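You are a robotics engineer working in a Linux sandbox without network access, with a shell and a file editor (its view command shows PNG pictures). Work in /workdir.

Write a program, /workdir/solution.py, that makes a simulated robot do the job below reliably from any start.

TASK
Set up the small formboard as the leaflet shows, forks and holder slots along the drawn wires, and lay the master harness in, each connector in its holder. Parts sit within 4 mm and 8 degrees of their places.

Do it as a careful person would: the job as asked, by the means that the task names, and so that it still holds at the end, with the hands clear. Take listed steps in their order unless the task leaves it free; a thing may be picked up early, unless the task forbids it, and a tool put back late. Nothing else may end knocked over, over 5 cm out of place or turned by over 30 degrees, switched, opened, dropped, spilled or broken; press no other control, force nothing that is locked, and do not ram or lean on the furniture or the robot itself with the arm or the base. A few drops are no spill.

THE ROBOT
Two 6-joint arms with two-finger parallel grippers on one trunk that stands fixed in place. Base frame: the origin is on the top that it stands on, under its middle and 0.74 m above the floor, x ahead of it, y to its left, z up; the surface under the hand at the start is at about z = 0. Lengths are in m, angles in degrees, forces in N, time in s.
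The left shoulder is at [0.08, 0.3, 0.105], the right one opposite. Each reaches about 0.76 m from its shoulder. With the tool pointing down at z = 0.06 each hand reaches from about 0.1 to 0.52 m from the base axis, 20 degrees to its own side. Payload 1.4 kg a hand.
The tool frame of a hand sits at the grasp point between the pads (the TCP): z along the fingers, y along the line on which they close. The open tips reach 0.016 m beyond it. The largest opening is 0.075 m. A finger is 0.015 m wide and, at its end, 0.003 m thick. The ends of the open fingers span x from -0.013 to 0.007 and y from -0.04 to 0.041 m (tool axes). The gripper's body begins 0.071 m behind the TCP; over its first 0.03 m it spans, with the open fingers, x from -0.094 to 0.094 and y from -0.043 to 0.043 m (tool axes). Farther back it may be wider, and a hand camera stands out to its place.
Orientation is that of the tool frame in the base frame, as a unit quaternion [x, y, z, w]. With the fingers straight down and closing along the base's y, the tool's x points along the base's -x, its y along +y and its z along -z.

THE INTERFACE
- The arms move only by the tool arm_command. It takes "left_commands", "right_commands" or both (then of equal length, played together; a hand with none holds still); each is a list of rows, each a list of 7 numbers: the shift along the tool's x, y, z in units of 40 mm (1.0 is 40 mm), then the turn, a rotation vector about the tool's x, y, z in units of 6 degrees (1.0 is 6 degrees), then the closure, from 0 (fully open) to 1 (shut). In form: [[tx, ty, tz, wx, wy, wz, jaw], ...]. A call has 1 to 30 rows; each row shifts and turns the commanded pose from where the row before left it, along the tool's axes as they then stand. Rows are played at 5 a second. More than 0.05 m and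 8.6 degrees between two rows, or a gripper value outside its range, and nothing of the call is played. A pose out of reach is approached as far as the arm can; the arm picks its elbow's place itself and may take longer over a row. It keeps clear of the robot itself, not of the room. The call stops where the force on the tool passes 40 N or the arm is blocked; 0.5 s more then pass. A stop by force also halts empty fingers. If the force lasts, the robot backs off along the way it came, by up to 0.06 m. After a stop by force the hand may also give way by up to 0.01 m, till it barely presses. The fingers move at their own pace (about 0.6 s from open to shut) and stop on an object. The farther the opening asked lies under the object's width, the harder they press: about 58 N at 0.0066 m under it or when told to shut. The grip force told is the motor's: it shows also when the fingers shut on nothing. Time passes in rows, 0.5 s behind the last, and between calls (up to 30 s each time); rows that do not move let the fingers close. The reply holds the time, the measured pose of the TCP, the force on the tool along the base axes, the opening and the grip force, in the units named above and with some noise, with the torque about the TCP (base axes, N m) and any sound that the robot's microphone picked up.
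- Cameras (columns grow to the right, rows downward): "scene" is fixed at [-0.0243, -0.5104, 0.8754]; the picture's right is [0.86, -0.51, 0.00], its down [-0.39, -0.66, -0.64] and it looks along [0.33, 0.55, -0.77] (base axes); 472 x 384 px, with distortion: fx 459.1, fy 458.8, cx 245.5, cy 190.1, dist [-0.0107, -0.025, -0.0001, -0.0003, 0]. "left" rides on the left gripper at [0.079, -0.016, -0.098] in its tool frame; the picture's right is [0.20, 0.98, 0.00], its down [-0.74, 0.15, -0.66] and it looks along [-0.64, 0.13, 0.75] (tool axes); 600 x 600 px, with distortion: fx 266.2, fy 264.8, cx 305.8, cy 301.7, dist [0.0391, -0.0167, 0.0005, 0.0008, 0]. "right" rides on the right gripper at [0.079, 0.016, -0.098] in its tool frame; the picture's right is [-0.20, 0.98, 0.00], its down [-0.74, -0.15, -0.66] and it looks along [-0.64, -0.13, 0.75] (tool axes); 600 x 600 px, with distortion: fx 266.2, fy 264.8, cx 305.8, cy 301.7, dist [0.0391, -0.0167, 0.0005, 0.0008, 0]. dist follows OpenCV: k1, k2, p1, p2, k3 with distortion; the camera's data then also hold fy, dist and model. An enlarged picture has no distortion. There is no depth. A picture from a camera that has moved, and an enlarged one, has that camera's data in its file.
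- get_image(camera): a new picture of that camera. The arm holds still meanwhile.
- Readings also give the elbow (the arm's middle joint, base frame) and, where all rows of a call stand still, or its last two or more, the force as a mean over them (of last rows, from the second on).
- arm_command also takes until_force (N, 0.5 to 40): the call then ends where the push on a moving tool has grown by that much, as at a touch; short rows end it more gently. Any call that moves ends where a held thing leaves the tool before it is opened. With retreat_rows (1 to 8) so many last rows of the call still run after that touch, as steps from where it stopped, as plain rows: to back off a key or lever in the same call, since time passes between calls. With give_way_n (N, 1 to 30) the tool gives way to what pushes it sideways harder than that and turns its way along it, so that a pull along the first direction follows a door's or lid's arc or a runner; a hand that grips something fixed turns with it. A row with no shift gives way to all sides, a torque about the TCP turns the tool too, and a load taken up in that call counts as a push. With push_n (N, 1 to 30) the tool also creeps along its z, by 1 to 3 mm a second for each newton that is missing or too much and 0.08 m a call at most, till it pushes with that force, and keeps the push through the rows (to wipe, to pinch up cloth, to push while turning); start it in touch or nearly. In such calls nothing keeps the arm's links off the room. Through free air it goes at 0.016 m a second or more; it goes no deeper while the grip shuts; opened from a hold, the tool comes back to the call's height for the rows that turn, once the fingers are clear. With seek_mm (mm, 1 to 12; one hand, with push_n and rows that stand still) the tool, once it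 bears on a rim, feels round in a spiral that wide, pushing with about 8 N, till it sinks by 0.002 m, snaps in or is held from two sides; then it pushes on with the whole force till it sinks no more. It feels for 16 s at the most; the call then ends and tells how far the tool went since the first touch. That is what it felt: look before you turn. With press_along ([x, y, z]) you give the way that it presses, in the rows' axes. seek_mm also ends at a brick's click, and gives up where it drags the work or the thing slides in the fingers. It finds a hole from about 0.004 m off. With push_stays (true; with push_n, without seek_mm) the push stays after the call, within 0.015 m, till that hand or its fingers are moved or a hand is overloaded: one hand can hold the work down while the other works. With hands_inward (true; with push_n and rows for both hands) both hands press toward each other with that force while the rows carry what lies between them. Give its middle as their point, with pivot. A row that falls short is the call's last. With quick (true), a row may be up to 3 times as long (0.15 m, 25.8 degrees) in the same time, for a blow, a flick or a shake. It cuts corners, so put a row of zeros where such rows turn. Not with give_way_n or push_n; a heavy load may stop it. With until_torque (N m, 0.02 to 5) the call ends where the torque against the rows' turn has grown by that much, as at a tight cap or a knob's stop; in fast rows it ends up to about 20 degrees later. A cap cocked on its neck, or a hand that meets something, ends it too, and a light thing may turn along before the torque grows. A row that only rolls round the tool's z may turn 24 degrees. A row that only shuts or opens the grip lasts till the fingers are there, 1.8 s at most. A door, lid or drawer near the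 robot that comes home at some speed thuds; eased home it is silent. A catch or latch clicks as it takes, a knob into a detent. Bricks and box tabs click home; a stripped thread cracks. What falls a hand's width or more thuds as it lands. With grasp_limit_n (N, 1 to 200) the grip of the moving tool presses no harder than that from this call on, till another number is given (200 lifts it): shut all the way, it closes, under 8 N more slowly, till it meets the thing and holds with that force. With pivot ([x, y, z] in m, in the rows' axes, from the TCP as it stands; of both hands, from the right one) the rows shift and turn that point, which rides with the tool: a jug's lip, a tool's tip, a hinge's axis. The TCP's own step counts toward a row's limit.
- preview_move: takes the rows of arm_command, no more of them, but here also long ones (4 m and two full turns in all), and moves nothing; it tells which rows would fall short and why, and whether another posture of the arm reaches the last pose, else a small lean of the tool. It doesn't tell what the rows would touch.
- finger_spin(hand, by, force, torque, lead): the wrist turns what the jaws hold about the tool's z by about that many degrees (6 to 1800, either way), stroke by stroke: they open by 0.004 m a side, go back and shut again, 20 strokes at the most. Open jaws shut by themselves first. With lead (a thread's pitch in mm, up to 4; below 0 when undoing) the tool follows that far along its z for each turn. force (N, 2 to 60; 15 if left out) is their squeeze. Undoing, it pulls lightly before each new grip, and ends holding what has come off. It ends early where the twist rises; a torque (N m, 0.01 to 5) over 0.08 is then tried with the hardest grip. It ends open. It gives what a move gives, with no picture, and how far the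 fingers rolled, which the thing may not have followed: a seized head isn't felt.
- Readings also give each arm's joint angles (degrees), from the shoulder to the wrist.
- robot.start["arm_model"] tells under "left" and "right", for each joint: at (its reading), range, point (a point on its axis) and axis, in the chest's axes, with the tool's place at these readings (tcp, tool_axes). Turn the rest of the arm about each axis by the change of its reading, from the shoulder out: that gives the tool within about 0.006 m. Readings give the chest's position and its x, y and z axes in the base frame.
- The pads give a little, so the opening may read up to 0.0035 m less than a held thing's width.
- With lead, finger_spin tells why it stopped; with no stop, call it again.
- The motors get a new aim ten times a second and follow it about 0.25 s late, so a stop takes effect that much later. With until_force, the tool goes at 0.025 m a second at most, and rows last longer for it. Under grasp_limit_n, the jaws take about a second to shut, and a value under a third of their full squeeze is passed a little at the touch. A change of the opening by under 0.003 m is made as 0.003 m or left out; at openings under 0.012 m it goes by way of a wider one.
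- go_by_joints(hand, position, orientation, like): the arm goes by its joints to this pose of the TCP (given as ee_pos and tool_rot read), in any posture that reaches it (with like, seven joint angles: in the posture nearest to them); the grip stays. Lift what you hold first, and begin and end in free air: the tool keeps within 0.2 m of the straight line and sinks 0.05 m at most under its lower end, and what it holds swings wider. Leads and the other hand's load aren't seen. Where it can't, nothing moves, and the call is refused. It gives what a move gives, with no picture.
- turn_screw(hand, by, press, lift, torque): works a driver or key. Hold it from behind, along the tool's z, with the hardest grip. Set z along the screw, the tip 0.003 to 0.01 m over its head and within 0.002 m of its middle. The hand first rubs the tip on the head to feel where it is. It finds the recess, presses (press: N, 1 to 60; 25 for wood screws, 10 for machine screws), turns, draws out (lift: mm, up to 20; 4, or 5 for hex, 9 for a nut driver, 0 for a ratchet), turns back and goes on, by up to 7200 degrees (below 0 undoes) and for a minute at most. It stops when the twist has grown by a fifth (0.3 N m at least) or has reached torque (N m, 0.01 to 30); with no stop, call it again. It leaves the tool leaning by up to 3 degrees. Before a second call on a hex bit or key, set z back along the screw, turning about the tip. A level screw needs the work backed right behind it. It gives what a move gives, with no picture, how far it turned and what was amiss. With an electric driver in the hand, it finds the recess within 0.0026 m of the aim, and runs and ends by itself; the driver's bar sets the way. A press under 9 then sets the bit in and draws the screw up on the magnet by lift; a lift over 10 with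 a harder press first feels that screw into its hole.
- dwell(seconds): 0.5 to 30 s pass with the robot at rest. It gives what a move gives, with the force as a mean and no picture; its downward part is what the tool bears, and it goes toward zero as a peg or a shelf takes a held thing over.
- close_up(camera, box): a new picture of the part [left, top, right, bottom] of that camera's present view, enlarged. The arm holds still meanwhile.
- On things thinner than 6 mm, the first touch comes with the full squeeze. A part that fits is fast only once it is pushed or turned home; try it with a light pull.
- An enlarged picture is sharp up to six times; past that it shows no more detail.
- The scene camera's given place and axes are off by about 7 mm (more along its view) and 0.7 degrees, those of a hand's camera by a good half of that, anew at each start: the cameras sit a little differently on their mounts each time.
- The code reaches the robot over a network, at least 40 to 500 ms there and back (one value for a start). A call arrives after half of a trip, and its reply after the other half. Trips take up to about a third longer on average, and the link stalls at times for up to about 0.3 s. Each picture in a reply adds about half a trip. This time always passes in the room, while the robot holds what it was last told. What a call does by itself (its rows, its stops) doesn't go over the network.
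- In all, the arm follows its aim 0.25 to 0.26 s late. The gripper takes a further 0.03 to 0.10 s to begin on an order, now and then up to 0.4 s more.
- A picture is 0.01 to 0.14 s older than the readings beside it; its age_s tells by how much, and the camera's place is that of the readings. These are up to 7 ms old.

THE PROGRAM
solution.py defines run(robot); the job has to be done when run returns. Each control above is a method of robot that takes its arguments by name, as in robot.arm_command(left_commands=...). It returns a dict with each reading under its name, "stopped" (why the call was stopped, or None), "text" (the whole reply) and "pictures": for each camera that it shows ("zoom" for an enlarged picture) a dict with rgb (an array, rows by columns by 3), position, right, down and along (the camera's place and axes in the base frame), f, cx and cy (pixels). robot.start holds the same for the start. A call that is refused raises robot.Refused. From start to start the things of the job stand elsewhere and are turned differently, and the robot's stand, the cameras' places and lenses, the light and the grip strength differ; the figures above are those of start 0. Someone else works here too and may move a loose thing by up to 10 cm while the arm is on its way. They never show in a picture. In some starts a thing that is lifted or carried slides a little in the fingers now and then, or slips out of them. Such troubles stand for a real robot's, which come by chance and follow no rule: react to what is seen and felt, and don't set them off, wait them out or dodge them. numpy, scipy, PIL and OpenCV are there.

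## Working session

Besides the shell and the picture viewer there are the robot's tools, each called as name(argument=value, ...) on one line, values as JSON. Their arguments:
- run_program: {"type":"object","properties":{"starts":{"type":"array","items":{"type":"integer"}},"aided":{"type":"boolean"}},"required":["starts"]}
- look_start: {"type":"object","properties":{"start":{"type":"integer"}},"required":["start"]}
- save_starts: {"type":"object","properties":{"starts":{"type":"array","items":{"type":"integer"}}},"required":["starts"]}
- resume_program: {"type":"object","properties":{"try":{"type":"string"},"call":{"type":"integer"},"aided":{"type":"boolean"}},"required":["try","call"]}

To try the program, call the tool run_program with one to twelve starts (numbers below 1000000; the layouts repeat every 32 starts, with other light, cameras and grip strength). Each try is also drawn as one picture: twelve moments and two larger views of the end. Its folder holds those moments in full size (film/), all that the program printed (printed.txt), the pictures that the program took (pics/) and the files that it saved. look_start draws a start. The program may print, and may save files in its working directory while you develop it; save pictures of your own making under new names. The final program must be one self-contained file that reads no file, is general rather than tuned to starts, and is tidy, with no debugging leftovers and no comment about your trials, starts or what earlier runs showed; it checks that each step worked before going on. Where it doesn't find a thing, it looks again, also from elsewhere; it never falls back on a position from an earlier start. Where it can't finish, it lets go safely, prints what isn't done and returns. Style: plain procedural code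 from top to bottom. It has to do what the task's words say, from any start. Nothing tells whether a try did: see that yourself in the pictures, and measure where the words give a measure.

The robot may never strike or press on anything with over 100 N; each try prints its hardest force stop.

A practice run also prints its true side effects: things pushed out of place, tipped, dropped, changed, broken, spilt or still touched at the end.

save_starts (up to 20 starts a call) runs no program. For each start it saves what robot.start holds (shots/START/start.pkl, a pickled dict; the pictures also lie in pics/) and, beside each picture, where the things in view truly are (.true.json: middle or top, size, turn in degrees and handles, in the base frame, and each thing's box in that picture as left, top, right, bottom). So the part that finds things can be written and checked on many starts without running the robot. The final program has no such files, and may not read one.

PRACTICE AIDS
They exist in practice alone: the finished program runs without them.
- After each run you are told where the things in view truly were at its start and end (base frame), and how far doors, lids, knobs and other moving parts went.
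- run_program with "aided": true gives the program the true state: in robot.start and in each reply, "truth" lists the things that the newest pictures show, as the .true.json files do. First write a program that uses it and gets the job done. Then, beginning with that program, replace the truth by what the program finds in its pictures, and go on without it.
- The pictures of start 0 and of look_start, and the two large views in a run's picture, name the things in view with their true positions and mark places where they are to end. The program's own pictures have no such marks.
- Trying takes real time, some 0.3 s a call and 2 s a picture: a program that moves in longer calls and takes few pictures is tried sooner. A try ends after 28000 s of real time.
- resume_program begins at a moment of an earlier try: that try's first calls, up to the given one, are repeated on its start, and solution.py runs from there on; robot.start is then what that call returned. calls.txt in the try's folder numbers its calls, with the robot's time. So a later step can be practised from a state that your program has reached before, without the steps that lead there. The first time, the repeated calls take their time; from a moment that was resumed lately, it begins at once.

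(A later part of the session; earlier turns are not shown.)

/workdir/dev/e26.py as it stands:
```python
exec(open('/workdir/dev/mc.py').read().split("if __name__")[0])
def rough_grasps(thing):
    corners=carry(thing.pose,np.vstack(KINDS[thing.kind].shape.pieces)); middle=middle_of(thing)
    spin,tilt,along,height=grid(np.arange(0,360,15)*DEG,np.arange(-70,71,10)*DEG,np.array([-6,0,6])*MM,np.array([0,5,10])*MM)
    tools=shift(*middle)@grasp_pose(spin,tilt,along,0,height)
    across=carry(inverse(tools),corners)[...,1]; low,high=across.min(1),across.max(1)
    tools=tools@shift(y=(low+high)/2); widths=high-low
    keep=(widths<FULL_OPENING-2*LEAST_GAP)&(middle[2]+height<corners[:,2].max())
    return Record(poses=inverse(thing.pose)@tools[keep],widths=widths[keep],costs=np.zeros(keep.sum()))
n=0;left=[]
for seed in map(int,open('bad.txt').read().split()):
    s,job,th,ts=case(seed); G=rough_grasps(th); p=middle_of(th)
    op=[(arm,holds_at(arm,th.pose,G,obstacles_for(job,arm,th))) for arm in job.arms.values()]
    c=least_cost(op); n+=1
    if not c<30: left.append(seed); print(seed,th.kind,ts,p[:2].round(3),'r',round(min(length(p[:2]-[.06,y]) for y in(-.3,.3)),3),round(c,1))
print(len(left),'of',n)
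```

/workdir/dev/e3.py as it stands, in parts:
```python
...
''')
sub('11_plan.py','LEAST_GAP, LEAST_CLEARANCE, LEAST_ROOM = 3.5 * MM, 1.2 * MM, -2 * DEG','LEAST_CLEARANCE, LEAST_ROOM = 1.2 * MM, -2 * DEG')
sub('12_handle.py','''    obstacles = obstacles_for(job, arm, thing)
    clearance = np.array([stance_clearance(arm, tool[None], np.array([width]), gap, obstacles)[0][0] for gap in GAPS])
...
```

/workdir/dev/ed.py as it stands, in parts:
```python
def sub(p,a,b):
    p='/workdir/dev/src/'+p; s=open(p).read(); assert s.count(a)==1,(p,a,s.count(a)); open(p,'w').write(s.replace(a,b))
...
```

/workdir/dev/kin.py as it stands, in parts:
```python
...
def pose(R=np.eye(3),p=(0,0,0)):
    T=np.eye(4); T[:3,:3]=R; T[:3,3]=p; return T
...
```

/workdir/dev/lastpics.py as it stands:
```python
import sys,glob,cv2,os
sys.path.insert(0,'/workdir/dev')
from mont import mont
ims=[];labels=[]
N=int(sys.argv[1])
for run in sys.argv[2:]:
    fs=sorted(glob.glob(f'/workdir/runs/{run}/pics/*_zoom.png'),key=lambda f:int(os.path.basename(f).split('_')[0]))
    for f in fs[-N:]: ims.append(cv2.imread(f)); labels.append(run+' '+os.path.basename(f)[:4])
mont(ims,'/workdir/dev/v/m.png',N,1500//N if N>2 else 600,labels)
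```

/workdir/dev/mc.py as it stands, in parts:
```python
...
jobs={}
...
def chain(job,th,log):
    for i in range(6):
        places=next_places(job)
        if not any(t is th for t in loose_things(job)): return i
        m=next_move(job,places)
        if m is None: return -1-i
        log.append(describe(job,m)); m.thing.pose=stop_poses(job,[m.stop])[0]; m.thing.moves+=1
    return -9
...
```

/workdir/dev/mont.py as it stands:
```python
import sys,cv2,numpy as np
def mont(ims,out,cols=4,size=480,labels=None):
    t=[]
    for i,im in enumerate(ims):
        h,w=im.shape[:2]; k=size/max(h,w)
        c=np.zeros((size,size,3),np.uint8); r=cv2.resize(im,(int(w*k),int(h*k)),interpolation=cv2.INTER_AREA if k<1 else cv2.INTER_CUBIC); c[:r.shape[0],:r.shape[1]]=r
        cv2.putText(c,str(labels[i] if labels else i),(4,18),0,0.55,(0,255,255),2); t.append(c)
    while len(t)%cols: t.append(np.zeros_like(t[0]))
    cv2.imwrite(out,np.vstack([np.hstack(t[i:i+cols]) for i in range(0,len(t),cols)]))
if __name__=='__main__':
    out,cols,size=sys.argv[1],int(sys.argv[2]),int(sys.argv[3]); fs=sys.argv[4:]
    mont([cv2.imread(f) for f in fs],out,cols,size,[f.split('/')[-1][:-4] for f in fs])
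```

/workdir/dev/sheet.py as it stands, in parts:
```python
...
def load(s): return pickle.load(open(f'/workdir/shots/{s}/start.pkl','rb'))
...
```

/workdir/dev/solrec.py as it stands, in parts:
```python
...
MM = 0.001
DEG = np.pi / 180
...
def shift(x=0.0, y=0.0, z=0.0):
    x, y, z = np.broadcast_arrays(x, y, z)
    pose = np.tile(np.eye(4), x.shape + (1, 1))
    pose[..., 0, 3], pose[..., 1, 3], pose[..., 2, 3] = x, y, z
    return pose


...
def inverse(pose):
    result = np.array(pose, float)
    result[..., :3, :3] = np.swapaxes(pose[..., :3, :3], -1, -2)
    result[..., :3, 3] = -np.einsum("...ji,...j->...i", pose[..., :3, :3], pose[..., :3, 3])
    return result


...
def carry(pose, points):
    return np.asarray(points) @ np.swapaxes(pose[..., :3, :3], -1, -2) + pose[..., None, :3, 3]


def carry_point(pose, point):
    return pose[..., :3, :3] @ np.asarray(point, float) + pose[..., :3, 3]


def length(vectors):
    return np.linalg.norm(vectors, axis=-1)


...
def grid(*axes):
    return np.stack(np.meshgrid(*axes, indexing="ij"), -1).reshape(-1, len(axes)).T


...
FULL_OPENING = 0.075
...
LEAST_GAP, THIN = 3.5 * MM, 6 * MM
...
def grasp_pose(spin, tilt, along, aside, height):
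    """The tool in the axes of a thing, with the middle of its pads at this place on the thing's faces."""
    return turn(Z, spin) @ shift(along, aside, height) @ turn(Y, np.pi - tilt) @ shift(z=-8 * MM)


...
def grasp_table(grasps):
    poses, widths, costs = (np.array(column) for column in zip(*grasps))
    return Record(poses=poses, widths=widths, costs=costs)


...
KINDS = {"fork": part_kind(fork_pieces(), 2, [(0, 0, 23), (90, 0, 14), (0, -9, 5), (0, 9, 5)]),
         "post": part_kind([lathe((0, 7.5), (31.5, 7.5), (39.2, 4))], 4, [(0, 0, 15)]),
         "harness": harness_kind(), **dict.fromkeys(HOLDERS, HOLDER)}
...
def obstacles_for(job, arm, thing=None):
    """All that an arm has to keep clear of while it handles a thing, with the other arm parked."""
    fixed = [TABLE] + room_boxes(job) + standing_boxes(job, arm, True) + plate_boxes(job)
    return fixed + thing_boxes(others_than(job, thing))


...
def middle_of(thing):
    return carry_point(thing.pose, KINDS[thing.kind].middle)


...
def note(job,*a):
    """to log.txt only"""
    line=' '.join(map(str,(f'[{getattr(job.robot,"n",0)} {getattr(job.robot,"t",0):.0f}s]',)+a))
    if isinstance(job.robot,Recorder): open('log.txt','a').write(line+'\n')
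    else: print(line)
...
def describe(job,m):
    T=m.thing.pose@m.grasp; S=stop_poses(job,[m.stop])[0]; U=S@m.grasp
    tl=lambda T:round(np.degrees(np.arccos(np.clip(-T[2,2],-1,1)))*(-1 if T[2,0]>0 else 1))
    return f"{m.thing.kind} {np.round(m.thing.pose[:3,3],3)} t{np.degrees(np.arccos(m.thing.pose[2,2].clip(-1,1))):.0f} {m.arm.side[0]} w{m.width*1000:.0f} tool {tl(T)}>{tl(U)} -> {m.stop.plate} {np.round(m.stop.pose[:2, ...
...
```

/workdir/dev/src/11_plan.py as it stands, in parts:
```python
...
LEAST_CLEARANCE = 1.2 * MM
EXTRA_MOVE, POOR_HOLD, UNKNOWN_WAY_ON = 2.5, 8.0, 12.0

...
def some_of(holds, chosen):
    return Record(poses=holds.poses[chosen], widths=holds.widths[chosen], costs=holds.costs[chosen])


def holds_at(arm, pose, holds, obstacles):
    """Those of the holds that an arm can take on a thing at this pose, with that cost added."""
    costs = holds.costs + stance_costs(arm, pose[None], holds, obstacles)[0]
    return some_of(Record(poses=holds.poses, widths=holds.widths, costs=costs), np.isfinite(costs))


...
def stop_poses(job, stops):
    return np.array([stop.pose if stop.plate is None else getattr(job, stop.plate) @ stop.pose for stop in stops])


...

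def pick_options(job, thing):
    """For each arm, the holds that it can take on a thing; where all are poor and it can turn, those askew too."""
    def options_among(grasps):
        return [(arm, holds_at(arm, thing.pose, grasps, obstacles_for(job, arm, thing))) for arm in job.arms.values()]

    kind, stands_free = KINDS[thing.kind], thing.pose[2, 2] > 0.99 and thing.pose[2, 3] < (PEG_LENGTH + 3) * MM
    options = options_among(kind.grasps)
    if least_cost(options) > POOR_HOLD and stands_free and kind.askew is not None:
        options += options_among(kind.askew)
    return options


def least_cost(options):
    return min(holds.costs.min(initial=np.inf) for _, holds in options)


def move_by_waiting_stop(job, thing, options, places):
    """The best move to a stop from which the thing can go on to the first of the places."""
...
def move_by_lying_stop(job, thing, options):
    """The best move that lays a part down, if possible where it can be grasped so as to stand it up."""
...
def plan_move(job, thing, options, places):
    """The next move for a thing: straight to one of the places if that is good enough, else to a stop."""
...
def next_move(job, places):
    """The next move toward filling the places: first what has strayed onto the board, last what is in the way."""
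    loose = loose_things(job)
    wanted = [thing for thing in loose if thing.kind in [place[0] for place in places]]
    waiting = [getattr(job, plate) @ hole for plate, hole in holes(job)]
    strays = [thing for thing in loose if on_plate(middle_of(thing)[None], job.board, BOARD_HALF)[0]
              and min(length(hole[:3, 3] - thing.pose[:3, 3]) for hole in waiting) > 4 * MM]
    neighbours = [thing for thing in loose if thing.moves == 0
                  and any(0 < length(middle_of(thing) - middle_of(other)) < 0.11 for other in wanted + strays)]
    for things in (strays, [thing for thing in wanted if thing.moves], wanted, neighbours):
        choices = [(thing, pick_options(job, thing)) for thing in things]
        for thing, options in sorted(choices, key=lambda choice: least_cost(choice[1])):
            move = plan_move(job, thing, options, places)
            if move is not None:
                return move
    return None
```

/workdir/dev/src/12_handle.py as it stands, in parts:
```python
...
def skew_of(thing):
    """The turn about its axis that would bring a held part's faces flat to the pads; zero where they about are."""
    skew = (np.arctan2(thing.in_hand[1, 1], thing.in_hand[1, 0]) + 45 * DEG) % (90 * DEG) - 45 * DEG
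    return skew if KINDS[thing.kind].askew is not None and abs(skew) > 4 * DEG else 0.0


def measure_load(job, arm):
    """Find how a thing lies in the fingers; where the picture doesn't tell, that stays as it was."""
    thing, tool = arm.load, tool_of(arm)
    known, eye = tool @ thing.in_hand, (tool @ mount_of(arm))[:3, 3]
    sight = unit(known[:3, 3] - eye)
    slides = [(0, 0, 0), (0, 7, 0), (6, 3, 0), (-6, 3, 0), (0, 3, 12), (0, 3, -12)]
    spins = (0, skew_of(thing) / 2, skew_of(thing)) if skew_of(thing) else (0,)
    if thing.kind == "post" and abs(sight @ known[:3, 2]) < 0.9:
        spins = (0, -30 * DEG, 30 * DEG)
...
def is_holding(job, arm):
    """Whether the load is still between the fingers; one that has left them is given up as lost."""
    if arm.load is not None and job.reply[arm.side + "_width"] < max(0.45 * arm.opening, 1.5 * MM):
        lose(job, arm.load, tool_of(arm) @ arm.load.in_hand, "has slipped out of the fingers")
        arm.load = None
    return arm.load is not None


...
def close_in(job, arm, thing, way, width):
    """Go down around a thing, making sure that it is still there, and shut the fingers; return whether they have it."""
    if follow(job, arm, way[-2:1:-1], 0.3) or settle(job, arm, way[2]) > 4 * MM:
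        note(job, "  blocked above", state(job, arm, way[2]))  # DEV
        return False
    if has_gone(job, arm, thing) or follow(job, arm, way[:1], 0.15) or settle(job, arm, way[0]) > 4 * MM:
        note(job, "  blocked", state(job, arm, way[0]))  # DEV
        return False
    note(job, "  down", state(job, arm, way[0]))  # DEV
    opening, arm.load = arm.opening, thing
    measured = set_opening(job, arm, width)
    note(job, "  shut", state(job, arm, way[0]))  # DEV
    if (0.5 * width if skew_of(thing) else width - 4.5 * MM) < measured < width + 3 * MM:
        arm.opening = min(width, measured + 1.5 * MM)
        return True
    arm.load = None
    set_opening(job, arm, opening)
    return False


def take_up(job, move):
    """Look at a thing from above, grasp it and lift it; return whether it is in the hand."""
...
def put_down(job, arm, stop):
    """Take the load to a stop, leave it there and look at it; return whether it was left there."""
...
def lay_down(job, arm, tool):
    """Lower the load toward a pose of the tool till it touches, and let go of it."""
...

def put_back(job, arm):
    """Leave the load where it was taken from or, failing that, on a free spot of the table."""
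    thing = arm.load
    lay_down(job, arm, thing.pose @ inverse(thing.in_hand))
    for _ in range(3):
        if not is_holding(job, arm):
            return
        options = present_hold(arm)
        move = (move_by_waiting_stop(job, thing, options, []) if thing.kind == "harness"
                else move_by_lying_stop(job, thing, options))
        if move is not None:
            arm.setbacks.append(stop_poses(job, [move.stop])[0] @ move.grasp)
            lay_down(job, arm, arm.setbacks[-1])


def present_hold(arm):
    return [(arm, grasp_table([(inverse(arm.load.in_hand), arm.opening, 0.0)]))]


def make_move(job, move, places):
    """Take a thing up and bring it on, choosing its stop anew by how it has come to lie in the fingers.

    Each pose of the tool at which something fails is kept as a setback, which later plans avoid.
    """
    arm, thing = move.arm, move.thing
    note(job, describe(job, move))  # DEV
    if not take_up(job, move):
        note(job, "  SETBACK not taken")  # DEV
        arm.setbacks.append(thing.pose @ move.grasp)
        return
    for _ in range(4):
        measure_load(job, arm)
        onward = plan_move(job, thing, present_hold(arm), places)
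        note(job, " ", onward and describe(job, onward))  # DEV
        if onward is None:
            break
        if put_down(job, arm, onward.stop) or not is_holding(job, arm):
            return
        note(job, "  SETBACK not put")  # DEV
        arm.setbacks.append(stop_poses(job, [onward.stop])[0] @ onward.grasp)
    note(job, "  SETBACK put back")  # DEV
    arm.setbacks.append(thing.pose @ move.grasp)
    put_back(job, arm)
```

```bash
cd /workdir/dev; cp -r src src_v1; cat > e27.py <<'EOF'
from ed import *
sub('11_plan.py',"EXTRA_MOVE, POOR_HOLD, UNKNOWN_WAY_ON = 2.5, 8.0, 12.0","EXTRA_MOVE, POOR_HOLD, UNKNOWN_WAY_ON, LAST_RESORT = 2.5, 8.0, 12.0, 22.0")
sub('11_plan.py','''def pick_options(job, thing):
    """For each arm, the holds that it can take on a thing; where all are poor and it can turn, those askew too."""
''','''def rough_grasps(thing):
    """Level pinches on a part from every side, however it lies: good enough to carry it to a better spot."""
    corners, middle = carry(thing.pose, np.vstack(KINDS[thing.kind].shape.pieces)), middle_of(thing)
    spin, tilt, along, height = grid(np.arange(0, 360, 15) * DEG, np.arange(-70, 71, 10) * DEG,
                                     np.array([-6, 0, 6]) * MM, np.array([0, 5, 10]) * MM)
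    tools = shift(*middle) @ grasp_pose(spin, tilt, along, 0, height)
    across = carry(inverse(tools), corners)[..., 1]
    widths, tools = np.ptp(across, 1), tools @ shift(y=(across.min(1) + across.max(1)) / 2)
    costs = LAST_RESORT + (widths + np.abs(along) + 2 * height) / (8 * MM)
    keep = (widths < FULL_OPENING - 2 * LEAST_GAP) & (middle[2] + height < corners[:, 2].max())
    return some_of(Record(poses=inverse(thing.pose) @ tools, widths=widths, costs=costs), keep)


def pick_options(job, thing):
    """For each arm, the holds that it can take on a thing; where all are poor, those askew or rough too."""
''')
sub('11_plan.py','''        options += options_among(kind.askew)
''','''        options += options_among(kind.askew)
    if least_cost(options) > LAST_RESORT and thing.kind != "harness":
        options += options_among(rough_grasps(thing))
''')
sub('11_plan.py','''    for things in (strays, [thing for thing in wanted if thing.moves], wanted, neighbours):
        choices = [(thing, pick_options(job, thing)) for thing in things]
        for thing, options in sorted(choices, key=lambda choice: least_cost(choice[1])):
            move = plan_move(job, thing, options, places)
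''','''    under_way = [thing for thing in wanted if thing.moves]
    for things, limit in ((strays, LAST_RESORT), (under_way, LAST_RESORT), (wanted, LAST_RESORT),
                          (neighbours, LAST_RESORT), (strays + wanted, np.inf)):
        choices = [(thing, pick_options(job, thing)) for thing in things]
        for thing, options in sorted(choices, key=lambda choice: least_cost(choice[1])):
            move = plan_move(job, thing, options, places) if least_cost(options) < limit else None
''')
sub('11_plan.py','''    """The next move toward filling the places: first what has strayed onto the board, last what is in the way."""''',
'''    """The next move: for what has strayed onto the board, belongs in the places, or else is in their parts' way."""''')
sub('12_handle.py','''def measure_load(job, arm):''','''def is_crooked(thing):
    """Whether a held part is pinched partly along its axis, so that it may swing round between the pads."""
    return abs(thing.in_hand[1, 2]) > np.sin(4 * DEG)


def measure_load(job, arm):''')
sub('12_handle.py','''    if (0.5 * width if skew_of(thing) else width - 4.5 * MM) < measured < width + 3 * MM:
''','''    least = 0.2 * width if is_crooked(thing) else 0.5 * width if skew_of(thing) else width - 4.5 * MM
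    if least < measured < width + 3 * MM:
''')
s=open('/workdir/dev/src/12_handle.py').read()
s=s[:s.index('def put_back(job, arm):')]+'''def present_hold(arm):
    return [(arm, grasp_table([(inverse(arm.load.in_hand), arm.opening, 0.0)]))]


def put_aside(job, arm):
    """Leave the load on a free spot of the table."""
    for _ in range(3):
        if not is_holding(job, arm):
            return
        thing, options = arm.load, present_hold(arm)
        move = (move_by_waiting_stop(job, thing, options, []) if thing.kind == "harness"
                else move_by_lying_stop(job, thing, options))
        note(job, "  aside", move and describe(job, move))  # DEV
        if move is None:
            return
        tool = stop_poses(job, [move.stop])[0] @ move.grasp
        lay_down(job, arm, tool)
        if arm.load is not None:
            arm.setbacks.append(tool)


def bring_on(job, arm, places):
    """Bring the load to its next stop, which is chosen anew by how it has come to lie in the fingers."""
    for _ in range(4):
        measure_load(job, arm)
        move = plan_move(job, arm.load, present_hold(arm), places)
        note(job, " ", move and describe(job, move))  # DEV
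        if move is None or put_down(job, arm, move.stop) or not is_holding(job, arm):
            return
        note(job, "  SETBACK not put")  # DEV
        arm.setbacks.append(stop_poses(job, [move.stop])[0] @ move.grasp)


def make_move(job, move, places):
    """Take a thing up and bring it on; where that fails, leave it where it was or on a free spot.

    Each pose of the tool at which something fails is kept as a setback, which later plans avoid.
    """
    arm, thing = move.arm, move.thing
    note(job, describe(job, move))  # DEV
    if not take_up(job, move):
        note(job, "  SETBACK not taken")  # DEV
        arm.setbacks.append(thing.pose @ move.grasp)
    elif is_crooked(thing):
        put_aside(job, arm)
    else:
        bring_on(job, arm, places)
    if is_holding(job, arm):
        note(job, "  SETBACK put back")  # DEV
        arm.setbacks.append(thing.pose @ move.grasp)
        lay_down(job, arm, thing.pose @ inverse(thing.in_hand))
        put_aside(job, arm)
'''
open('/workdir/dev/src/12_handle.py','w').write(s)
EOF
PYTHONPATH=/workdir/dev python3 e27.py; python3 build.py t2; cat build.py; cat tails/askew.py; 
sed -i 's/        if m is None: return -1-i/        if m is None: return -1-i\n        m.thing.in_hand=inverse(m.grasp)\n        if is_crooked(m.thing):\n            log.append("ROUGH "+describe(job,m)); m=move_by_lying_stop(job,m.thing,[(m.arm,grasp_table([(m.grasp,m.width,0.0)]))])\n            if m is None: return -20/' mc.py
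set -- $(cat bad.txt); (timeout 560 python3 mc.py list ${@:1:14} > o1.txt 2>&1 &) ; timeout 560 python3 mc.py list ${@:15:14} > o2.txt 2>&1; sleep 20; grep -hv "^   " o1.txt o2.txt | cut -c1-120
```

```text
"""build.py [tail]  -> solution.py (with dev tail if given); always writes dev/sol.py. Lines ending in '# DEV' are dropped for final."""
import glob,sys
src=''.join(open(f).read() for f in sorted(glob.glob('/workdir/dev/src/*.py')))
open('/workdir/dev/sol.py','w').write(src)
if len(sys.argv)>1:
    if sys.argv[1]!='final':
        src+='\n\n'+open('/workdir/dev/rec.py').read()+'\n\n'+open('/workdir/dev/tails/'+sys.argv[1]+'.py').read()
    else:
        src=''.join(l for l in src.splitlines(True) if not l.rstrip().endswith('# DEV'))
    open('/workdir/solution.py','w').write(src)
_po=pick_options
def pick_options(job,thing):
    kind=KINDS[thing.kind]
    if kind.askew is not None and thing.pose[2,2]>0.99 and thing.pose[2,3]<0.017 and thing.moves==0:
        A=kind.askew; sk=np.abs((np.arctan2(A.poses[:,1,1],A.poses[:,0,1])+45*DEG)%(90*DEG)-45*DEG)
        big=int(thing.pose[1,3]*100)%2
        o=[(arm,holds_at(arm,thing.pose,some_of(A,(sk>22*DEG)==big),obstacles_for(job,arm,thing))) for arm in job.arms.values()]
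        if least_cost(o)<10: return o
    return _po(job,thing)
_ml=measure_load
def measure_load(job,arm):
    a=skew_of(arm.load); _ml(job,arm); note(job,'    skew',round(a/DEG),'->',round(skew_of(arm.load)/DEG))
_run=run
def run(robot):
    try: _run(Recorder(robot))
    except Exception: traceback.print_exc(file=sys.stdout)
    job=JOB[0]; log=open('log.txt').read() if os.path.exists('log.txt') else ''
    say(job,'end cpu',round(time.process_time()),{k:log.count(k) for k in ('LOST','SETBACK','SEARCH','STUCK','UNSEEN','slid','seek_mm','SHIFTED')})
38 L 10 fork (90, 0) [ 0.126 -0.288] r 0.067 rel 92 cost inf -1
64 L 5 yellow (90, 180) [ 0.419 -0.024] r 0.453 rel 137 cost 27.1 3 
71 L 13 red (90, 270) [ 0.16  -0.304] r 0.1 rel 19 cost 28.8 3 
93 L 4 yellow (90, 270) [ 0.606 -0.231] r 0.55 rel 88 cost 27.2 3 
100 L 12 yellow (90, 0) [ 0.52  -0.055] r 0.521 rel 40 cost 27.2 3 
105 L 17 orange (90, 270) [ 0.653 -0.087] r 0.63 rel 54 cost 27.7 3 
184 L 5 green (90, 90) [ 0.661 -0.184] r 0.612 rel 75 cost 27.2 3 
190 L 12 fork (90, 0) [ 0.653 -0.216] r 0.599 rel 132 cost 28.4 3 
199 L 21 orange (90, 270) [ 0.684 -0.141] r 0.644 rel 165 cost 29.1 3 
212 L 3 fork (90, 0) [ 0.121 -0.259] r 0.074 rel 17 cost 38.0 3 
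221 L 13 fork (90, 0) [ 0.644 -0.178] r 0.596 rel 124 cost 28.7 3 
230 L 22 green (90, 0) [ 0.677 -0.219] r 0.622 rel 145 cost 26.7 3 
243 L 4 white (90, 270) [ 0.039 -0.144] r 0.157 rel 21 cost 27.5 3 
244 L 5 post (90, 0) [ 0.614 -0.096] r 0.59 rel 32 cost 26.9 3 
bad 1 of 14 38
247 L 9 orange (90, 90) [ 0.048 -0.138] r 0.162 rel 24 cost 27.6 3 
254 L 16 white (90, 0) [ 0.289 -0.074] r 0.322 rel 129 cost 27.1 2 
256 L 18 orange (90, 0) [ 0.672 -0.306] r 0.612 rel 126 cost 27.0 2 
260 L 22 yellow (90, 0) [ 0.306 -0.127] r 0.301 rel 163 cost 27.4 2 
274 L 5 white (90, 0) [ 0.3   -0.023] r 0.366 rel 115 cost 27.3 3 
279 L 11 green (90, 180) [ 0.178 -0.011] r 0.312 rel 42 cost 27.1 3 
283 L 15 fork (90, 0) [-0.007 -0.134] r 0.179 rel 30 cost 28.1 3 
318 L 20 yellow (90, 270) [ 0.13  -0.266] r 0.078 rel 72 cost 31.5 3 
319 L 21 red (90, 90) [ 0.592 -0.131] r 0.558 rel 161 cost 27.5 3 
324 L 26 red (90, 90) [ 0.633 -0.103] r 0.606 rel 153 cost 27.7 2 
345 L 17 fork (90, 0) [ 0.697 -0.144] r 0.656 rel 161 cost 29.5 3 
382 L 24 red (90, 90) [ 0.142 -0.266] r 0.089 rel 172 cost 28.9 3 
414 L 26 white (90, 90) [ 0.18  -0.239] r 0.135 rel 9 cost 27.7 3 
416 L 28 yellow (90, 180) [ 0.375 -0.022] r 0.42 rel 139 cost 26.9 3 
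bad 0 of 14
```

```bash
cd /workdir/dev; cat > e28.py <<'EOF'
from ed import *
sub('11_plan.py','''    for things, limit in ((strays, LAST_RESORT), (under_way, LAST_RESORT), (wanted, LAST_RESORT),
                          (neighbours, LAST_RESORT), (strays + wanted, np.inf)):''','''    for things, limit in ((strays, np.inf), (under_way, LAST_RESORT), (wanted, LAST_RESORT),
                          (neighbours, LAST_RESORT), (wanted, np.inf)):''')
EOF
PYTHONPATH=/workdir/dev python3 e28.py; cat > tails/rough.py <<'EOF'
_po=pick_options; DONE=[]
def pick_options(job,thing):
    if thing.kind!='harness' and thing.pose[2,2]<0.9 and thing.moves==0 and len(DONE)<4 and not any(length(middle_of(thing)-p)<0.05 for p in DONE_AT):
        G=rough_grasps(thing); sk=np.degrees(np.arcsin(np.abs(G.poses[:,2,1]).clip(0,1))); lo=[15,35,55,75][(int(abs(thing.pose[1,3])*100))%4]
        if thing.pose[2,2]>0.2: lo=15
        G=some_of(G,(sk>lo)&(sk<lo+16)); G.costs=G.costs-LAST_RESORT
        o=[(arm,holds_at(arm,thing.pose,G,obstacles_for(job,arm,thing))) for arm in job.arms.values()] if len(G.costs) else None
        if o and least_cost(o)<16: return o
    return _po(job,thing)
DONE_AT=[]
_ld=lay_down
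def lay_down(job,arm,tool):
    th=arm.load; note(job,'  LAY crooked',round(np.degrees(np.arcsin(min(1,abs(th.in_hand[1,2]))))),'opening',round(arm.opening*1000,1)); DONE.append(1); DONE_AT.append(carry_point(tool@th.in_hand,KINDS[th.kind].middle)); _ld(job,arm,tool)
EOF
cat tails/t2.py >> tails/rough.py; python3 build.py rough; cat > e29.py <<'EOF'
exec(open('/workdir/dev/mc.py').read().split("if __name__")[0])
for s,j in sorted(jobs.items()):
    l=[f"{t.kind[:4]}{np.degrees(np.arccos(t.pose[2,2].clip(-1,1))):.0f}" for t in j.things if t.pose[2,2]<0.9]
    if l: print(s,*l,end=' | ')
EOF
python3 e29.py; cat tails/t2.py
```

```text
2 red42 | 4 fork90 fork90 | 5 yell43 whit43 fork69 | 9 gree90 | 10 gree90 | 11 fork62 yell43 post90 | 13 oran47 | 14 fork90 red90 fork90 | 15 oran90 | 16 fork90 oran43 fork90 red90 | 17 gree43 yell43 | 18 fork90 oran43 | 19 fork90 fork90 fork90 | 20 fork35 | 21 red42 gree90 | 22 fork90 whit90 | 23 yell47 | 24 gree90 fork54 yell35 | 25 yell43 | 26 red43 yell43 fork90 oran90 | 27 fork90 | 28 whit90 yell43 | 29 fork90 fork90 | 30 gree90 yell43 fork90 | _run=run
def run(robot):
    try: _run(Recorder(robot))
    except Exception: traceback.print_exc(file=sys.stdout)
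    job=JOB[0]; log=open('log.txt').read() if os.path.exists('log.txt') else ''
    say(job,'end cpu',round(time.process_time()),{k:log.count(k) for k in ('LOST','SETBACK','SEARCH','STUCK','UNSEEN','slid','seek_mm','SHIFTED')})
```

run_program(starts=[113,139,142,147,154,150,158], aided=true)

```text
start 113: the program ran to its end; ended at 1533 s after 777 calls; force stops 0; side effects: none; picture: runs/025_start113/film.png
truly, at the start (base frame, m): routing fork middle [0.114, -0.097, 0.027], turned 44.0 degrees; routing fork middle [0.034, -0.168, 0.027], turned -156.0 degrees; routing fork middle [0.384, -0.245, 0.027], turned 75.0 degrees; routing fork middle [0.468, 0.058, 0.027], turned -78.0 degrees; routing fork middle [0.188, 0.165, 0.027], turned 143.0 degrees; routing fork middle [0.653, -0.073, 0.027], turned 154.0 degrees; routing fork middle [0.234, -0.254, 0.027], turned 79.0 degrees; corner post middle [0.319, -0.281, 0.027], turned -113.0 degrees; corner post middle [0.25, -0.326, 0.027], turned -160.0 degrees; connector holder middle [0.13, -0.245, 0.02], turned -79.0 degrees; connector holder middle [0.117, 0.029, 0.02], turned -39.0 degrees; connector holder middle [0.271, -0.03, 0.017], turned -90.0 degrees; connector holder middle [0.448, -0.03, 0.017], turned 91.0 degrees; connector holder middle [0.578, -0.137, 0.02], turned -62.0 degrees; master harness middle [0.278, 0.576, 0.009], turned -13.0 degrees; fixture block middle [0.35, -0.135, 0.011], turned -90.0 degrees
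truly, at the end (base frame, m): routing fork middle [0.33, 0.315, 0.039], turned -90.0 degrees; routing fork middle [0.4, 0.092, 0.039], turned -90.0 degrees; routing fork middle [0.33, 0.17, 0.039], turned 91.0 degrees; routing fork middle [0.368, 0.27, 0.039], turned 0.0 degrees; routing fork middle [0.33, 0.235, 0.039], turned 90.0 degrees; routing fork middle [0.26, 0.255, 0.039], turned 89.0 degrees; routing fork middle [0.33, 0.088, 0.039], turned 90.0 degrees; corner post middle [0.274, 0.214, 0.039], turned -90.0 degrees; corner post middle [0.386, 0.126, 0.039], turned 180.0 degrees; connector holder middle [0.33, 0.36, 0.032], turned 90.0 degrees; connector holder middle [0.33, 0.04, 0.032], turned -90.0 degrees; connector holder middle [0.41, 0.27, 0.032], turned 0.0 degrees; connector holder middle [0.26, 0.305, 0.032], turned 90.0 degrees; connector holder middle [0.4, 0.045, 0.032], turned -89.0 degrees; master harness middle [0.335, 0.2, 0.045], turned -90.0 degrees; fixture block middle [0.35, -0.136, 0.011], turned -90.0 degrees
[161 398s] missing [] 115.772205727
The white holder couldn't be grasped; looking for it again.
The formboard is set up and the harness is laid in.
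[777 1533s] end cpu 310 {'LOST': 4, 'SETBACK': 6, 'SEARCH': 2, 'STUCK': 0, 'UNSEEN': 0, 'slid': 0, 'seek_mm': 0, 'SHIFTED': 0}

start 139: the program ran to its end; ended at 1839 s after 731 calls; force stops 0; side effects: none; picture: runs/025_start139/film.png
truly, at the start (base frame, m): routing fork middle [0.272, -0.027, 0.017], turned -90.0 degrees; routing fork middle [0.31, -0.28, 0.027], turned 80.0 degrees; routing fork middle [0.539, -0.256, 0.027], turned 87.0 degrees; routing fork middle [0.463, -0.268, 0.027], turned -14.0 degrees; routing fork middle [0.071, -0.101, 0.027], turned 22.0 degrees; routing fork middle [0.429, -0.033, 0.027], turned 77.0 degrees; routing fork middle [0.147, -0.103, 0.027], turned 99.0 degrees; corner post middle [0.478, 0.191, 0.027], turned -39.0 degrees; corner post middle [0.008, -0.174, 0.007], turned 46.0 degrees; connector holder middle [0.534, -0.159, 0.02], turned -178.0 degrees; connector holder middle [0.124, 0.033, 0.02], turned 102.0 degrees; connector holder middle [0.496, 0.04, 0.02], turned -80.0 degrees; connector holder middle [0.232, -0.031, 0.017], turned 90.0 degrees; connector holder middle [0.379, -0.274, 0.02], turned 152.0 degrees; master harness middle [0.189, 0.576, 0.009], turned 29.0 degrees; fixture block middle [0.35, -0.135, 0.011], turned -90.0 degrees
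truly, at the end (base frame, m): routing fork middle [0.26, 0.255, 0.039], turned -90.0 degrees; routing fork middle [0.33, 0.088, 0.039], turned 90.0 degrees; routing fork middle [0.4, 0.092, 0.039], turned 90.0 degrees; routing fork middle [0.33, 0.17, 0.039], turned 90.0 degrees; routing fork middle [0.33, 0.315, 0.039], turned 90.0 degrees; routing fork middle [0.368, 0.27, 0.039], turned -180.0 degrees; routing fork middle [0.33, 0.235, 0.039], turned -90.0 degrees; corner post middle [0.274, 0.214, 0.039], turned -180.0 degrees; corner post middle [0.386, 0.126, 0.039], turned -90.0 degrees; connector holder middle [0.33, 0.36, 0.032], turned 90.0 degrees; connector holder middle [0.33, 0.04, 0.032], turned -90.0 degrees; connector holder middle [0.41, 0.27, 0.032], turned 0.0 degrees; connector holder middle [0.26, 0.305, 0.032], turned 90.0 degrees; connector holder middle [0.4, 0.045, 0.032], turned -90.0 degrees; master harness middle [0.337, 0.2, 0.045], turned -90.0 degrees; fixture block middle [0.35, -0.136, 0.011], turned -90.0 degrees
[158 518s] missing [] 114.79266037
The formboard is set up and the harness is laid in.
[731 1839s] end cpu 277 {'LOST': 2, 'SETBACK': 1, 'SEARCH': 1, 'STUCK': 0, 'UNSEEN': 0, 'slid': 1, 'seek_mm': 0, 'SHIFTED': 0}

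start 142: the program ran to its end; ended at 1630 s after 804 calls; force stops 0; side effects: none; picture: runs/025_start142/film.png
truly, at the start (base frame, m): routing fork middle [0.355, -0.363, 0.012], turned -2.0 degrees; routing fork middle [0.48, -0.108, 0.027], turned -165.0 degrees; routing fork middle [0.345, -0.122, 0.027], turned -142.0 degrees; routing fork middle [0.406, -0.373, 0.027], turned -146.0 degrees; routing fork middle [0.166, -0.031, 0.007], turned -178.0 degrees; routing fork middle [0.132, -0.164, 0.027], turned 13.0 degrees; corner post middle [0.105, 0.062, 0.027], turned 8.0 degrees; corner post middle [0.486, -0.068, 0.027], turned -81.0 degrees; connector holder middle [0.269, -0.41, 0.02], turned 8.0 degrees; connector holder middle [0.132, -0.081, 0.02], turned -59.0 degrees; connector holder middle [0.056, -0.147, 0.02], turned -51.0 degrees; connector holder middle [0.513, -0.177, 0.02], turned -111.0 degrees; connector holder middle [0.521, -0.311, 0.017], turned 99.0 degrees; master harness middle [0.304, 0.518, 0.009], turned -140.0 degrees; fixture block middle [0.35, -0.235, 0.011], turned -90.0 degrees; leaflet middle [0.633, 0.12, 0.133], turned -89.0 degrees
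truly, at the end (base frame, m): routing fork middle [0.4, -0.008, 0.039], turned -90.0 degrees; routing fork middle [0.33, 0.215, 0.039], turned -90.0 degrees; routing fork middle [0.33, 0.135, 0.039], turned -90.0 degrees; routing fork middle [0.26, 0.155, 0.039], turned -90.0 degrees; routing fork middle [0.33, -0.012, 0.039], turned -90.0 degrees; routing fork middle [0.368, 0.17, 0.039], turned -180.0 degrees; routing fork middle [0.33, 0.07, 0.039], turned 90.0 degrees; corner post middle [0.274, 0.114, 0.039], turned 90.0 degrees; corner post middle [0.386, 0.026, 0.039], turned -89.0 degrees; connector holder middle [0.33, 0.26, 0.032], turned 90.0 degrees; connector holder middle [0.33, -0.06, 0.032], turned -90.0 degrees; connector holder middle [0.41, 0.17, 0.032], turned 0.0 degrees; connector holder middle [0.26, 0.205, 0.032], turned 90.0 degrees; connector holder middle [0.4, -0.055, 0.032], turned -90.0 degrees; master harness middle [0.337, 0.101, 0.045], turned -90.0 degrees; fixture block middle [0.35, -0.235, 0.011], turned -90.0 degrees
[167 450s] missing [] 116.821931223
The formboard is set up and the harness is laid in.
[804 1630s] end cpu 308 {'LOST': 4, 'SETBACK': 0, 'SEARCH': 1, 'STUCK': 0, 'UNSEEN': 0, 'slid': 0, 'seek_mm': 0, 'SHIFTED': 0}

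start 147: the program ran to its end; ended at 1779 s after 875 calls; force stops 0; side effects: none; picture: runs/025_start147/film.png
truly, at the start (base frame, m): routing fork middle [0.174, 0.128, 0.027], turned -9.0 degrees; routing fork middle [0.393, -0.271, 0.007], turned 48.0 degrees; routing fork middle [0.535, -0.078, 0.027], turned -1.0 degrees; routing fork middle [0.344, -0.259, 0.007], turned 89.0 degrees; routing fork middle [0.167, -0.147, 0.012], turned 83.0 degrees; routing fork middle [0.038, -0.15, 0.027], turned -90.0 degrees; corner post middle [0.594, -0.126, 0.027], turned 71.0 degrees; corner post middle [0.49, -0.282, 0.027], turned 24.0 degrees; connector holder middle [0.126, -0.107, 0.02], turned -90.0 degrees; connector holder middle [0.288, -0.329, 0.02], turned 173.0 degrees; connector holder middle [0.12, 0.013, 0.02], turned 165.0 degrees; connector holder middle [0.488, 0.118, 0.02], turned -11.0 degrees; connector holder middle [0.577, -0.193, 0.02], turned -140.0 degrees; master harness middle [0.376, 0.632, 0.009], turned 142.0 degrees; fixture block middle [0.35, -0.135, 0.011], turned -90.0 degrees; leaflet middle [0.629, 0.2, 0.133], turned -90.0 degrees
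truly, at the end (base frame, m): routing fork middle [0.33, 0.315, 0.039], turned 90.0 degrees; routing fork middle [0.33, 0.235, 0.039], turned 90.0 degrees; routing fork middle [0.33, 0.17, 0.039], turned 90.0 degrees; routing fork middle [0.4, 0.092, 0.039], turned -90.0 degrees; routing fork middle [0.368, 0.27, 0.039], turned 0.0 degrees; routing fork middle [0.33, 0.088, 0.039], turned 90.0 degrees; corner post middle [0.386, 0.126, 0.039], turned 0.0 degrees; connector holder middle [0.33, 0.36, 0.032], turned 90.0 degrees; connector holder middle [0.33, 0.04, 0.032], turned -90.0 degrees; connector holder middle [0.41, 0.27, 0.032], turned 0.0 degrees; connector holder middle [0.26, 0.305, 0.032], turned 90.0 degrees; connector holder middle [0.4, 0.045, 0.032], turned -90.0 degrees; master harness middle [0.336, 0.201, 0.045], turned -90.0 degrees; fixture block middle [0.35, -0.135, 0.011], turned -90.0 degrees
[153 404s] missing [] 114.870250944
The red holder isn't seen where it was; looking for it again.
The red holder has slipped out of the fingers; looking for it again.
The formboard is set up and the harness is laid in.
[875 1779s] end cpu 346 {'LOST': 8, 'SETBACK': 2, 'SEARCH': 4, 'STUCK': 0, 'UNSEEN': 0, 'slid': 0, 'seek_mm': 1, 'SHIFTED': 0}

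start 154: the program ran to its end; ended at 1991 s after 898 calls; force stops 0; side effects: none; picture: runs/025_start154/film.png
truly, at the start (base frame, m): routing fork middle [0.19, 0.067, 0.027], turned -32.0 degrees; routing fork middle [0.549, -0.293, 0.027], turned -133.0 degrees; routing fork middle [0.548, -0.117, 0.027], turned 42.0 degrees; routing fork middle [0.48, -0.056, 0.007], turned 81.0 degrees; routing fork middle [0.489, 0.036, 0.027], turned 64.0 degrees; routing fork middle [0.505, -0.165, 0.027], turned -156.0 degrees; routing fork middle [0.536, -0.215, 0.027], turned -53.0 degrees; corner post middle [0.135, -0.174, 0.027], turned -89.0 degrees; corner post middle [0.157, -0.221, 0.027], turned -99.0 degrees; connector holder middle [0.09, -0.044, 0.02], turned -8.0 degrees; connector holder middle [0.493, -0.021, 0.017], turned 9.0 degrees; connector holder middle [0.292, -0.346, 0.02], turned 157.0 degrees; connector holder middle [0.411, -0.08, 0.017], turned -89.0 degrees; connector holder middle [0.388, -0.299, 0.017], turned -62.0 degrees; master harness middle [0.418, 0.55, 0.009], turned 13.0 degrees; fixture block middle [0.35, -0.185, 0.011], turned -90.0 degrees
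truly, at the end (base frame, m): routing fork middle [0.33, 0.185, 0.039], turned 90.0 degrees; routing fork middle [0.33, 0.12, 0.039], turned -90.0 degrees; routing fork middle [0.4, 0.042, 0.039], turned 90.0 degrees; routing fork middle [0.368, 0.22, 0.039], turned 0.0 degrees; routing fork middle [0.26, 0.205, 0.039], turned 90.0 degrees; routing fork middle [0.33, 0.038, 0.039], turned -90.0 degrees; routing fork middle [0.33, 0.265, 0.039], turned 90.0 degrees; corner post middle [0.274, 0.164, 0.039], turned -90.0 degrees; corner post middle [0.386, 0.076, 0.039], turned 0.0 degrees; connector holder middle [0.33, 0.31, 0.032], turned 90.0 degrees; connector holder middle [0.33, -0.01, 0.032], turned -90.0 degrees; connector holder middle [0.41, 0.22, 0.032], turned 0.0 degrees; connector holder middle [0.26, 0.255, 0.032], turned 90.0 degrees; connector holder middle [0.4, -0.005, 0.032], turned -90.0 degrees; master harness middle [0.335, 0.151, 0.045], turned -90.0 degrees; fixture block middle [0.35, -0.187, 0.011], turned -91.0 degrees
[171 496s] missing [] 123.385586784
The formboard is set up and the harness is laid in.
[898 1991s] end cpu 327 {'LOST': 5, 'SETBACK': 2, 'SEARCH': 1, 'STUCK': 0, 'UNSEEN': 0, 'slid': 3, 'seek_mm': 0, 'SHIFTED': 0}

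start 150: the program ran to its end; ended at 1735 s after 837 calls; force stops 0; side effects: none; picture: runs/025_start150/film.png
truly, at the start (base frame, m): routing fork middle [0.158, -0.134, 0.027], turned 9.0 degrees; routing fork middle [0.376, -0.37, 0.027], turned -53.0 degrees; routing fork middle [0.252, -0.36, 0.007], turned 98.0 degrees; routing fork middle [0.453, -0.118, 0.027], turned 1.0 degrees; routing fork middle [0.167, -0.012, 0.027], turned 65.0 degrees; routing fork middle [0.194, -0.369, 0.027], turned 14.0 degrees; corner post middle [0.386, -0.122, 0.027], turned 66.0 degrees; corner post middle [0.228, -0.372, 0.027], turned -98.0 degrees; connector holder middle [0.505, -0.351, 0.019], turned -61.0 degrees; connector holder middle [0.489, -0.058, 0.02], turned -54.0 degrees; connector holder middle [0.101, -0.116, 0.02], turned -83.0 degrees; connector holder middle [0.346, -0.422, 0.02], turned -67.0 degrees; connector holder middle [0.619, -0.181, 0.02], turned 50.0 degrees; master harness middle [0.382, 0.486, 0.009], turned -23.0 degrees; fixture block middle [0.35, -0.235, 0.011], turned -90.0 degrees; leaflet middle [0.631, 0.096, 0.133], turned -88.0 degrees
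truly, at the end (base frame, m): routing fork middle [0.33, 0.07, 0.039], turned 90.0 degrees; routing fork middle [0.26, 0.155, 0.039], turned 90.0 degrees; routing fork middle [0.33, -0.012, 0.039], turned 90.0 degrees; routing fork middle [0.368, 0.17, 0.039], turned -179.0 degrees; routing fork middle [0.33, 0.135, 0.039], turned 90.0 degrees; routing fork middle [0.33, 0.215, 0.039], turned 90.0 degrees; routing fork middle [0.4, -0.008, 0.039], turned 90.0 degrees; corner post middle [0.274, 0.114, 0.039], turned 0.0 degrees; corner post middle [0.386, 0.026, 0.039], turned 91.0 degrees; connector holder middle [0.33, 0.26, 0.032], turned 90.0 degrees; connector holder middle [0.33, -0.06, 0.032], turned -90.0 degrees; connector holder middle [0.41, 0.17, 0.032], turned 0.0 degrees; connector holder middle [0.26, 0.205, 0.032], turned 90.0 degrees; connector holder middle [0.4, -0.055, 0.032], turned -90.0 degrees; master harness middle [0.336, 0.102, 0.045], turned -90.0 degrees; fixture block middle [0.35, -0.235, 0.011], turned -90.0 degrees
[164 442s] missing [] 119.419993389
The yellow holder isn't seen where it was; looking for it again.
The formboard is set up and the harness is laid in.
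[837 1734s] end cpu 317 {'LOST': 5, 'SETBACK': 1, 'SEARCH': 2, 'STUCK': 0, 'UNSEEN': 1, 'slid': 1, 'seek_mm': 0, 'SHIFTED': 0}

start 158: the program ran to its end; ended at 1907 s after 909 calls; force stops 0; side effects: none; picture: runs/025_start158/film.png
truly, at the start (base frame, m): routing fork middle [0.171, -0.066, 0.007], turned 16.0 degrees; routing fork middle [0.369, -0.017, 0.027], turned -119.0 degrees; routing fork middle [0.47, 0.028, 0.027], turned 129.0 degrees; routing fork middle [0.593, -0.046, 0.027], turned 117.0 degrees; routing fork middle [0.347, -0.291, 0.027], turned -138.0 degrees; routing fork middle [0.301, -0.025, 0.027], turned -176.0 degrees; routing fork middle [0.584, -0.112, 0.027], turned -173.0 degrees; corner post middle [0.37, -0.252, 0.027], turned -161.0 degrees; corner post middle [0.12, 0.102, 0.027], turned -66.0 degrees; connector holder middle [0.495, 0.117, 0.02], turned -100.0 degrees; connector holder middle [0.506, -0.3, 0.02], turned -67.0 degrees; connector holder middle [0.303, -0.255, 0.017], turned 10.0 degrees; connector holder middle [0.507, -0.202, 0.017], turned -163.0 degrees; connector holder middle [0.133, -0.157, 0.02], turned -52.0 degrees; master harness middle [0.35, 0.626, 0.009], turned -173.0 degrees; fixture block middle [0.35, -0.135, 0.011], turned -90.0 degrees
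truly, at the end (base frame, m): routing fork middle [0.26, 0.255, 0.039], turned 90.0 degrees; routing fork middle [0.33, 0.17, 0.039], turned -90.0 degrees; routing fork middle [0.33, 0.315, 0.039], turned -90.0 degrees; routing fork middle [0.368, 0.27, 0.039], turned -180.0 degrees; routing fork middle [0.33, 0.088, 0.039], turned -90.0 degrees; routing fork middle [0.33, 0.235, 0.039], turned 90.0 degrees; routing fork middle [0.4, 0.092, 0.039], turned -90.0 degrees; corner post middle [0.386, 0.126, 0.039], turned -180.0 degrees; corner post middle [0.274, 0.214, 0.039], turned -90.0 degrees; connector holder middle [0.33, 0.36, 0.032], turned 90.0 degrees; connector holder middle [0.33, 0.04, 0.032], turned -89.0 degrees; connector holder middle [0.41, 0.27, 0.032], turned 0.0 degrees; connector holder middle [0.26, 0.305, 0.032], turned 90.0 degrees; connector holder middle [0.4, 0.045, 0.032], turned -90.0 degrees; master harness middle [0.336, 0.2, 0.045], turned -90.0 degrees; fixture block middle [0.35, -0.135, 0.011], turned -90.0 degrees
[157 435s] missing [] 119.557818771
The fork couldn't be grasped; looking for it again.
The formboard is set up and the harness is laid in.
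[909 1907s] end cpu 342 {'LOST': 6, 'SETBACK': 1, 'SEARCH': 3, 'STUCK': 0, 'UNSEEN': 0, 'slid': 0, 'seek_mm': 0, 'SHIFTED': 0}
```

```bash
cd /workdir; for r in runs/025_*; do echo == $r; grep -B9 "LAY crooked" $r/log.txt | grep -E "^\[[0-9]+ [0-9]+s\] [a-z]|shut|LAY" | cut -c1-120 | sed 's/off \[.*F/F/'; grep -E "SETBACK|SEARCH|UNSEEN" $r/log.txt | cut -c1-40 | tr '\n' ' '; echo; done; cd dev; python3 lastpics.py 3 025_start147
```

```text
== runs/025_start113
[532 1047s]   shut F [2.3, -0.4, 0.7] w 0.0336 
[534 1050s]   LAY crooked 19 opening 35.1
[589 1169s]   shut F [0.3, -0.7, 2.2] w 0.0347 
[591 1173s]   LAY crooked 19 opening 36.2
[534 1050s]   SETBACK put back [578 1143s]   SETBACK not taken [579 1152s]   SETBACK not taken [591 1173s]   SETBACK put back [646 1277s]   SETBACK not taken [652 1293s] SEARCH ['white'] [ 0.1455946 [677 1362s]   SETBACK not taken [766 1516s] SEARCH ['harness'] [0.338768 
== runs/025_start139
[651 1644s]   shut F [0.1, 0.1, 3.6] w 0.033 
[653 1649s]   LAY crooked 20 opening 34.5
[653 1649s]   SETBACK put back [717 1801s] SEARCH ['harness'] [0.317399 
== runs/025_start142
[310 696s] fork [ 0.351 -0.354  0.011] t90 r w55 tool 0>-1 -> None [ 492 -457] -110 c35.8
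[320 721s]   shut F [-0.7, -0.2, -0.3] w 0.0531 
[322 724s]   LAY crooked 77 opening 54.6
[386 849s] fork [ 0.177 -0.034  0.007] t90 r w56 tool 0>0 -> None [ 492 -457] 97 c37.5
[397 876s]   shut F [0.2, 0.1, 0.2] w 0.0545 
[399 880s]   LAY crooked 77 opening 56.0
[686 1397s] red [ 0.512 -0.316  0.017] t90 r w42 tool 20>20 -> None [ 389 -475] 62 c24.3
[700 1431s]   shut F [-0.6, 1.0, 8.3] w 0.0201 
[702 1435s]   LAY crooked 83 opening 21.6
[793 1611s] SEARCH ['harness'] [0.328846 
== runs/025_start147
[270 611s] fork [ 0.344 -0.245  0.007] t90 r w40 tool 50>-48 -> board [ 70 -60] 90 c14.0
[282 636s]   shut F [-0.6, 0.6, 0.1] w 0.022 
[284 640s]   LAY crooked 29 opening 23.5
[349 765s] fork [ 0.397 -0.257  0.007] t90 r w44 tool 0>0 -> None [ 431 -369] 135 c35.9
[359 791s]   shut F [1.5, 0.2, 0.2] w 0.022 
[361 794s]   LAY crooked 36 opening 23.5
[405 879s] fork [ 0.179 -0.148  0.012] t90 l w54 tool 20>20 -> None [230 594] -30 c36.1
[416 908s]   shut F [0.2, 1.8, 0.3] w 0.0137 
[418 912s]   LAY crooked 68 opening 15.2
[723 1484s] red [ 0.594 -0.237  0.019] t90 r w40 tool 30>30 -> None [ 432 -326] 113 c21.6
[733 1508s]   shut F [3.2, 0.1, 2.0] w 0.0369 
[735 1512s]   LAY crooked 89 opening 38.4
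[671 1354s]   SETBACK not taken [677 1369s] SEARCH ['red'] [ 0.5765207   [702 1427s]   SETBACK not taken [708 1444s] SEARCH ['red'] [ 0.55221776  [829 1686s] SEARCH ['harness'] [0.32  0. [863 1750s] SEARCH ['harness'] [0.328207 
== runs/025_start150
[351 782s] fork [ 0.251 -0.35   0.007] t90 r w56 tool 10>9 -> None [142 -30] 14 c38.0
[362 808s]   shut F [-0.8, -0.7, 0.1] w 0.0542 
[364 812s]   LAY crooked 76 opening 55.7
[626 1304s] white [ 0.501 -0.349  0.019] t90 r w44 tool 30>30 -> None [ 485 -455] -20 c21.8
[640 1336s]   shut F [-3.2, 0.9, -0.2] w 0.0423 
[642 1339s]   LAY crooked 58 opening 43.7
[714 1481s] yellow [ 0.27  -0.462  0.017] t90 r w45 tool 0>0 -> None [ 297 -472] -126 c22.7
[727 1516s]   shut F [0.3, 0.0, 0.3] w 0.043 
[729 1519s]   LAY crooked 68 opening 44.5
[494 1074s]   SETBACK not taken [496 1078s] SEARCH ['yellow'] [ 0.345493 [667 1396s]     in hand: UNSEEN [825 1706s] SEARCH ['harness'] [0.329220 
== runs/025_start154
[636 1432s] orange [ 0.492 -0.031  0.017] t90 r w42 tool 40>41 -> None [140  23] -14 c23.3
[647 1466s]   shut F [-0.2, -0.5, 2.5] w 0.0363 
[649 1470s]   LAY crooked 82 opening 37.8
[731 1651s]   shut F [1.5, -1.3, 1.2] w 0.0333 
[733 1655s]   LAY crooked 19 opening 34.8
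[818 1826s]   shut F [1.7, 1.1, 1.5] w 0.034 
[820 1830s]   LAY crooked 19 opening 35.5
[733 1655s]   SETBACK put back [820 1830s]   SETBACK put back [887 1970s] SEARCH ['harness'] [0.328168 
== runs/025_start158
[393 890s] fork [ 0.186 -0.112  0.007] t90 r w56 tool 20>20 -> None [ 314 -354] 105 c37.8
[406 919s]   shut F [-0.5, -1.6, -0.9] w 0.0538 
[408 923s]   LAY crooked 85 opening 55.3
[664 1408s] green [ 0.303 -0.25   0.017] t90 r w44 tool 10>10 -> None [ 392 -323] 86 c22.8
[675 1435s]   shut F [0.5, -0.1, 0.1] w 0.0434 
[677 1439s]   LAY crooked 40 opening 43.9
[746 1580s] yellow [ 0.505 -0.205  0.013] t43 r w51 tool 20>61 -> board [ 70 -60] 180 c15.2
[758 1604s]   shut F [-1.1, -0.2, 0.6] w 0.0325 
[760 1608s]   LAY crooked 21 opening 34.0
[372 844s]   SETBACK not taken [378 859s] SEARCH ['fork'] [ 0.16619232  [856 1801s] SEARCH ['harness'] [0.32  0. [895 1875s] SEARCH ['harness'] [0.333766 
```

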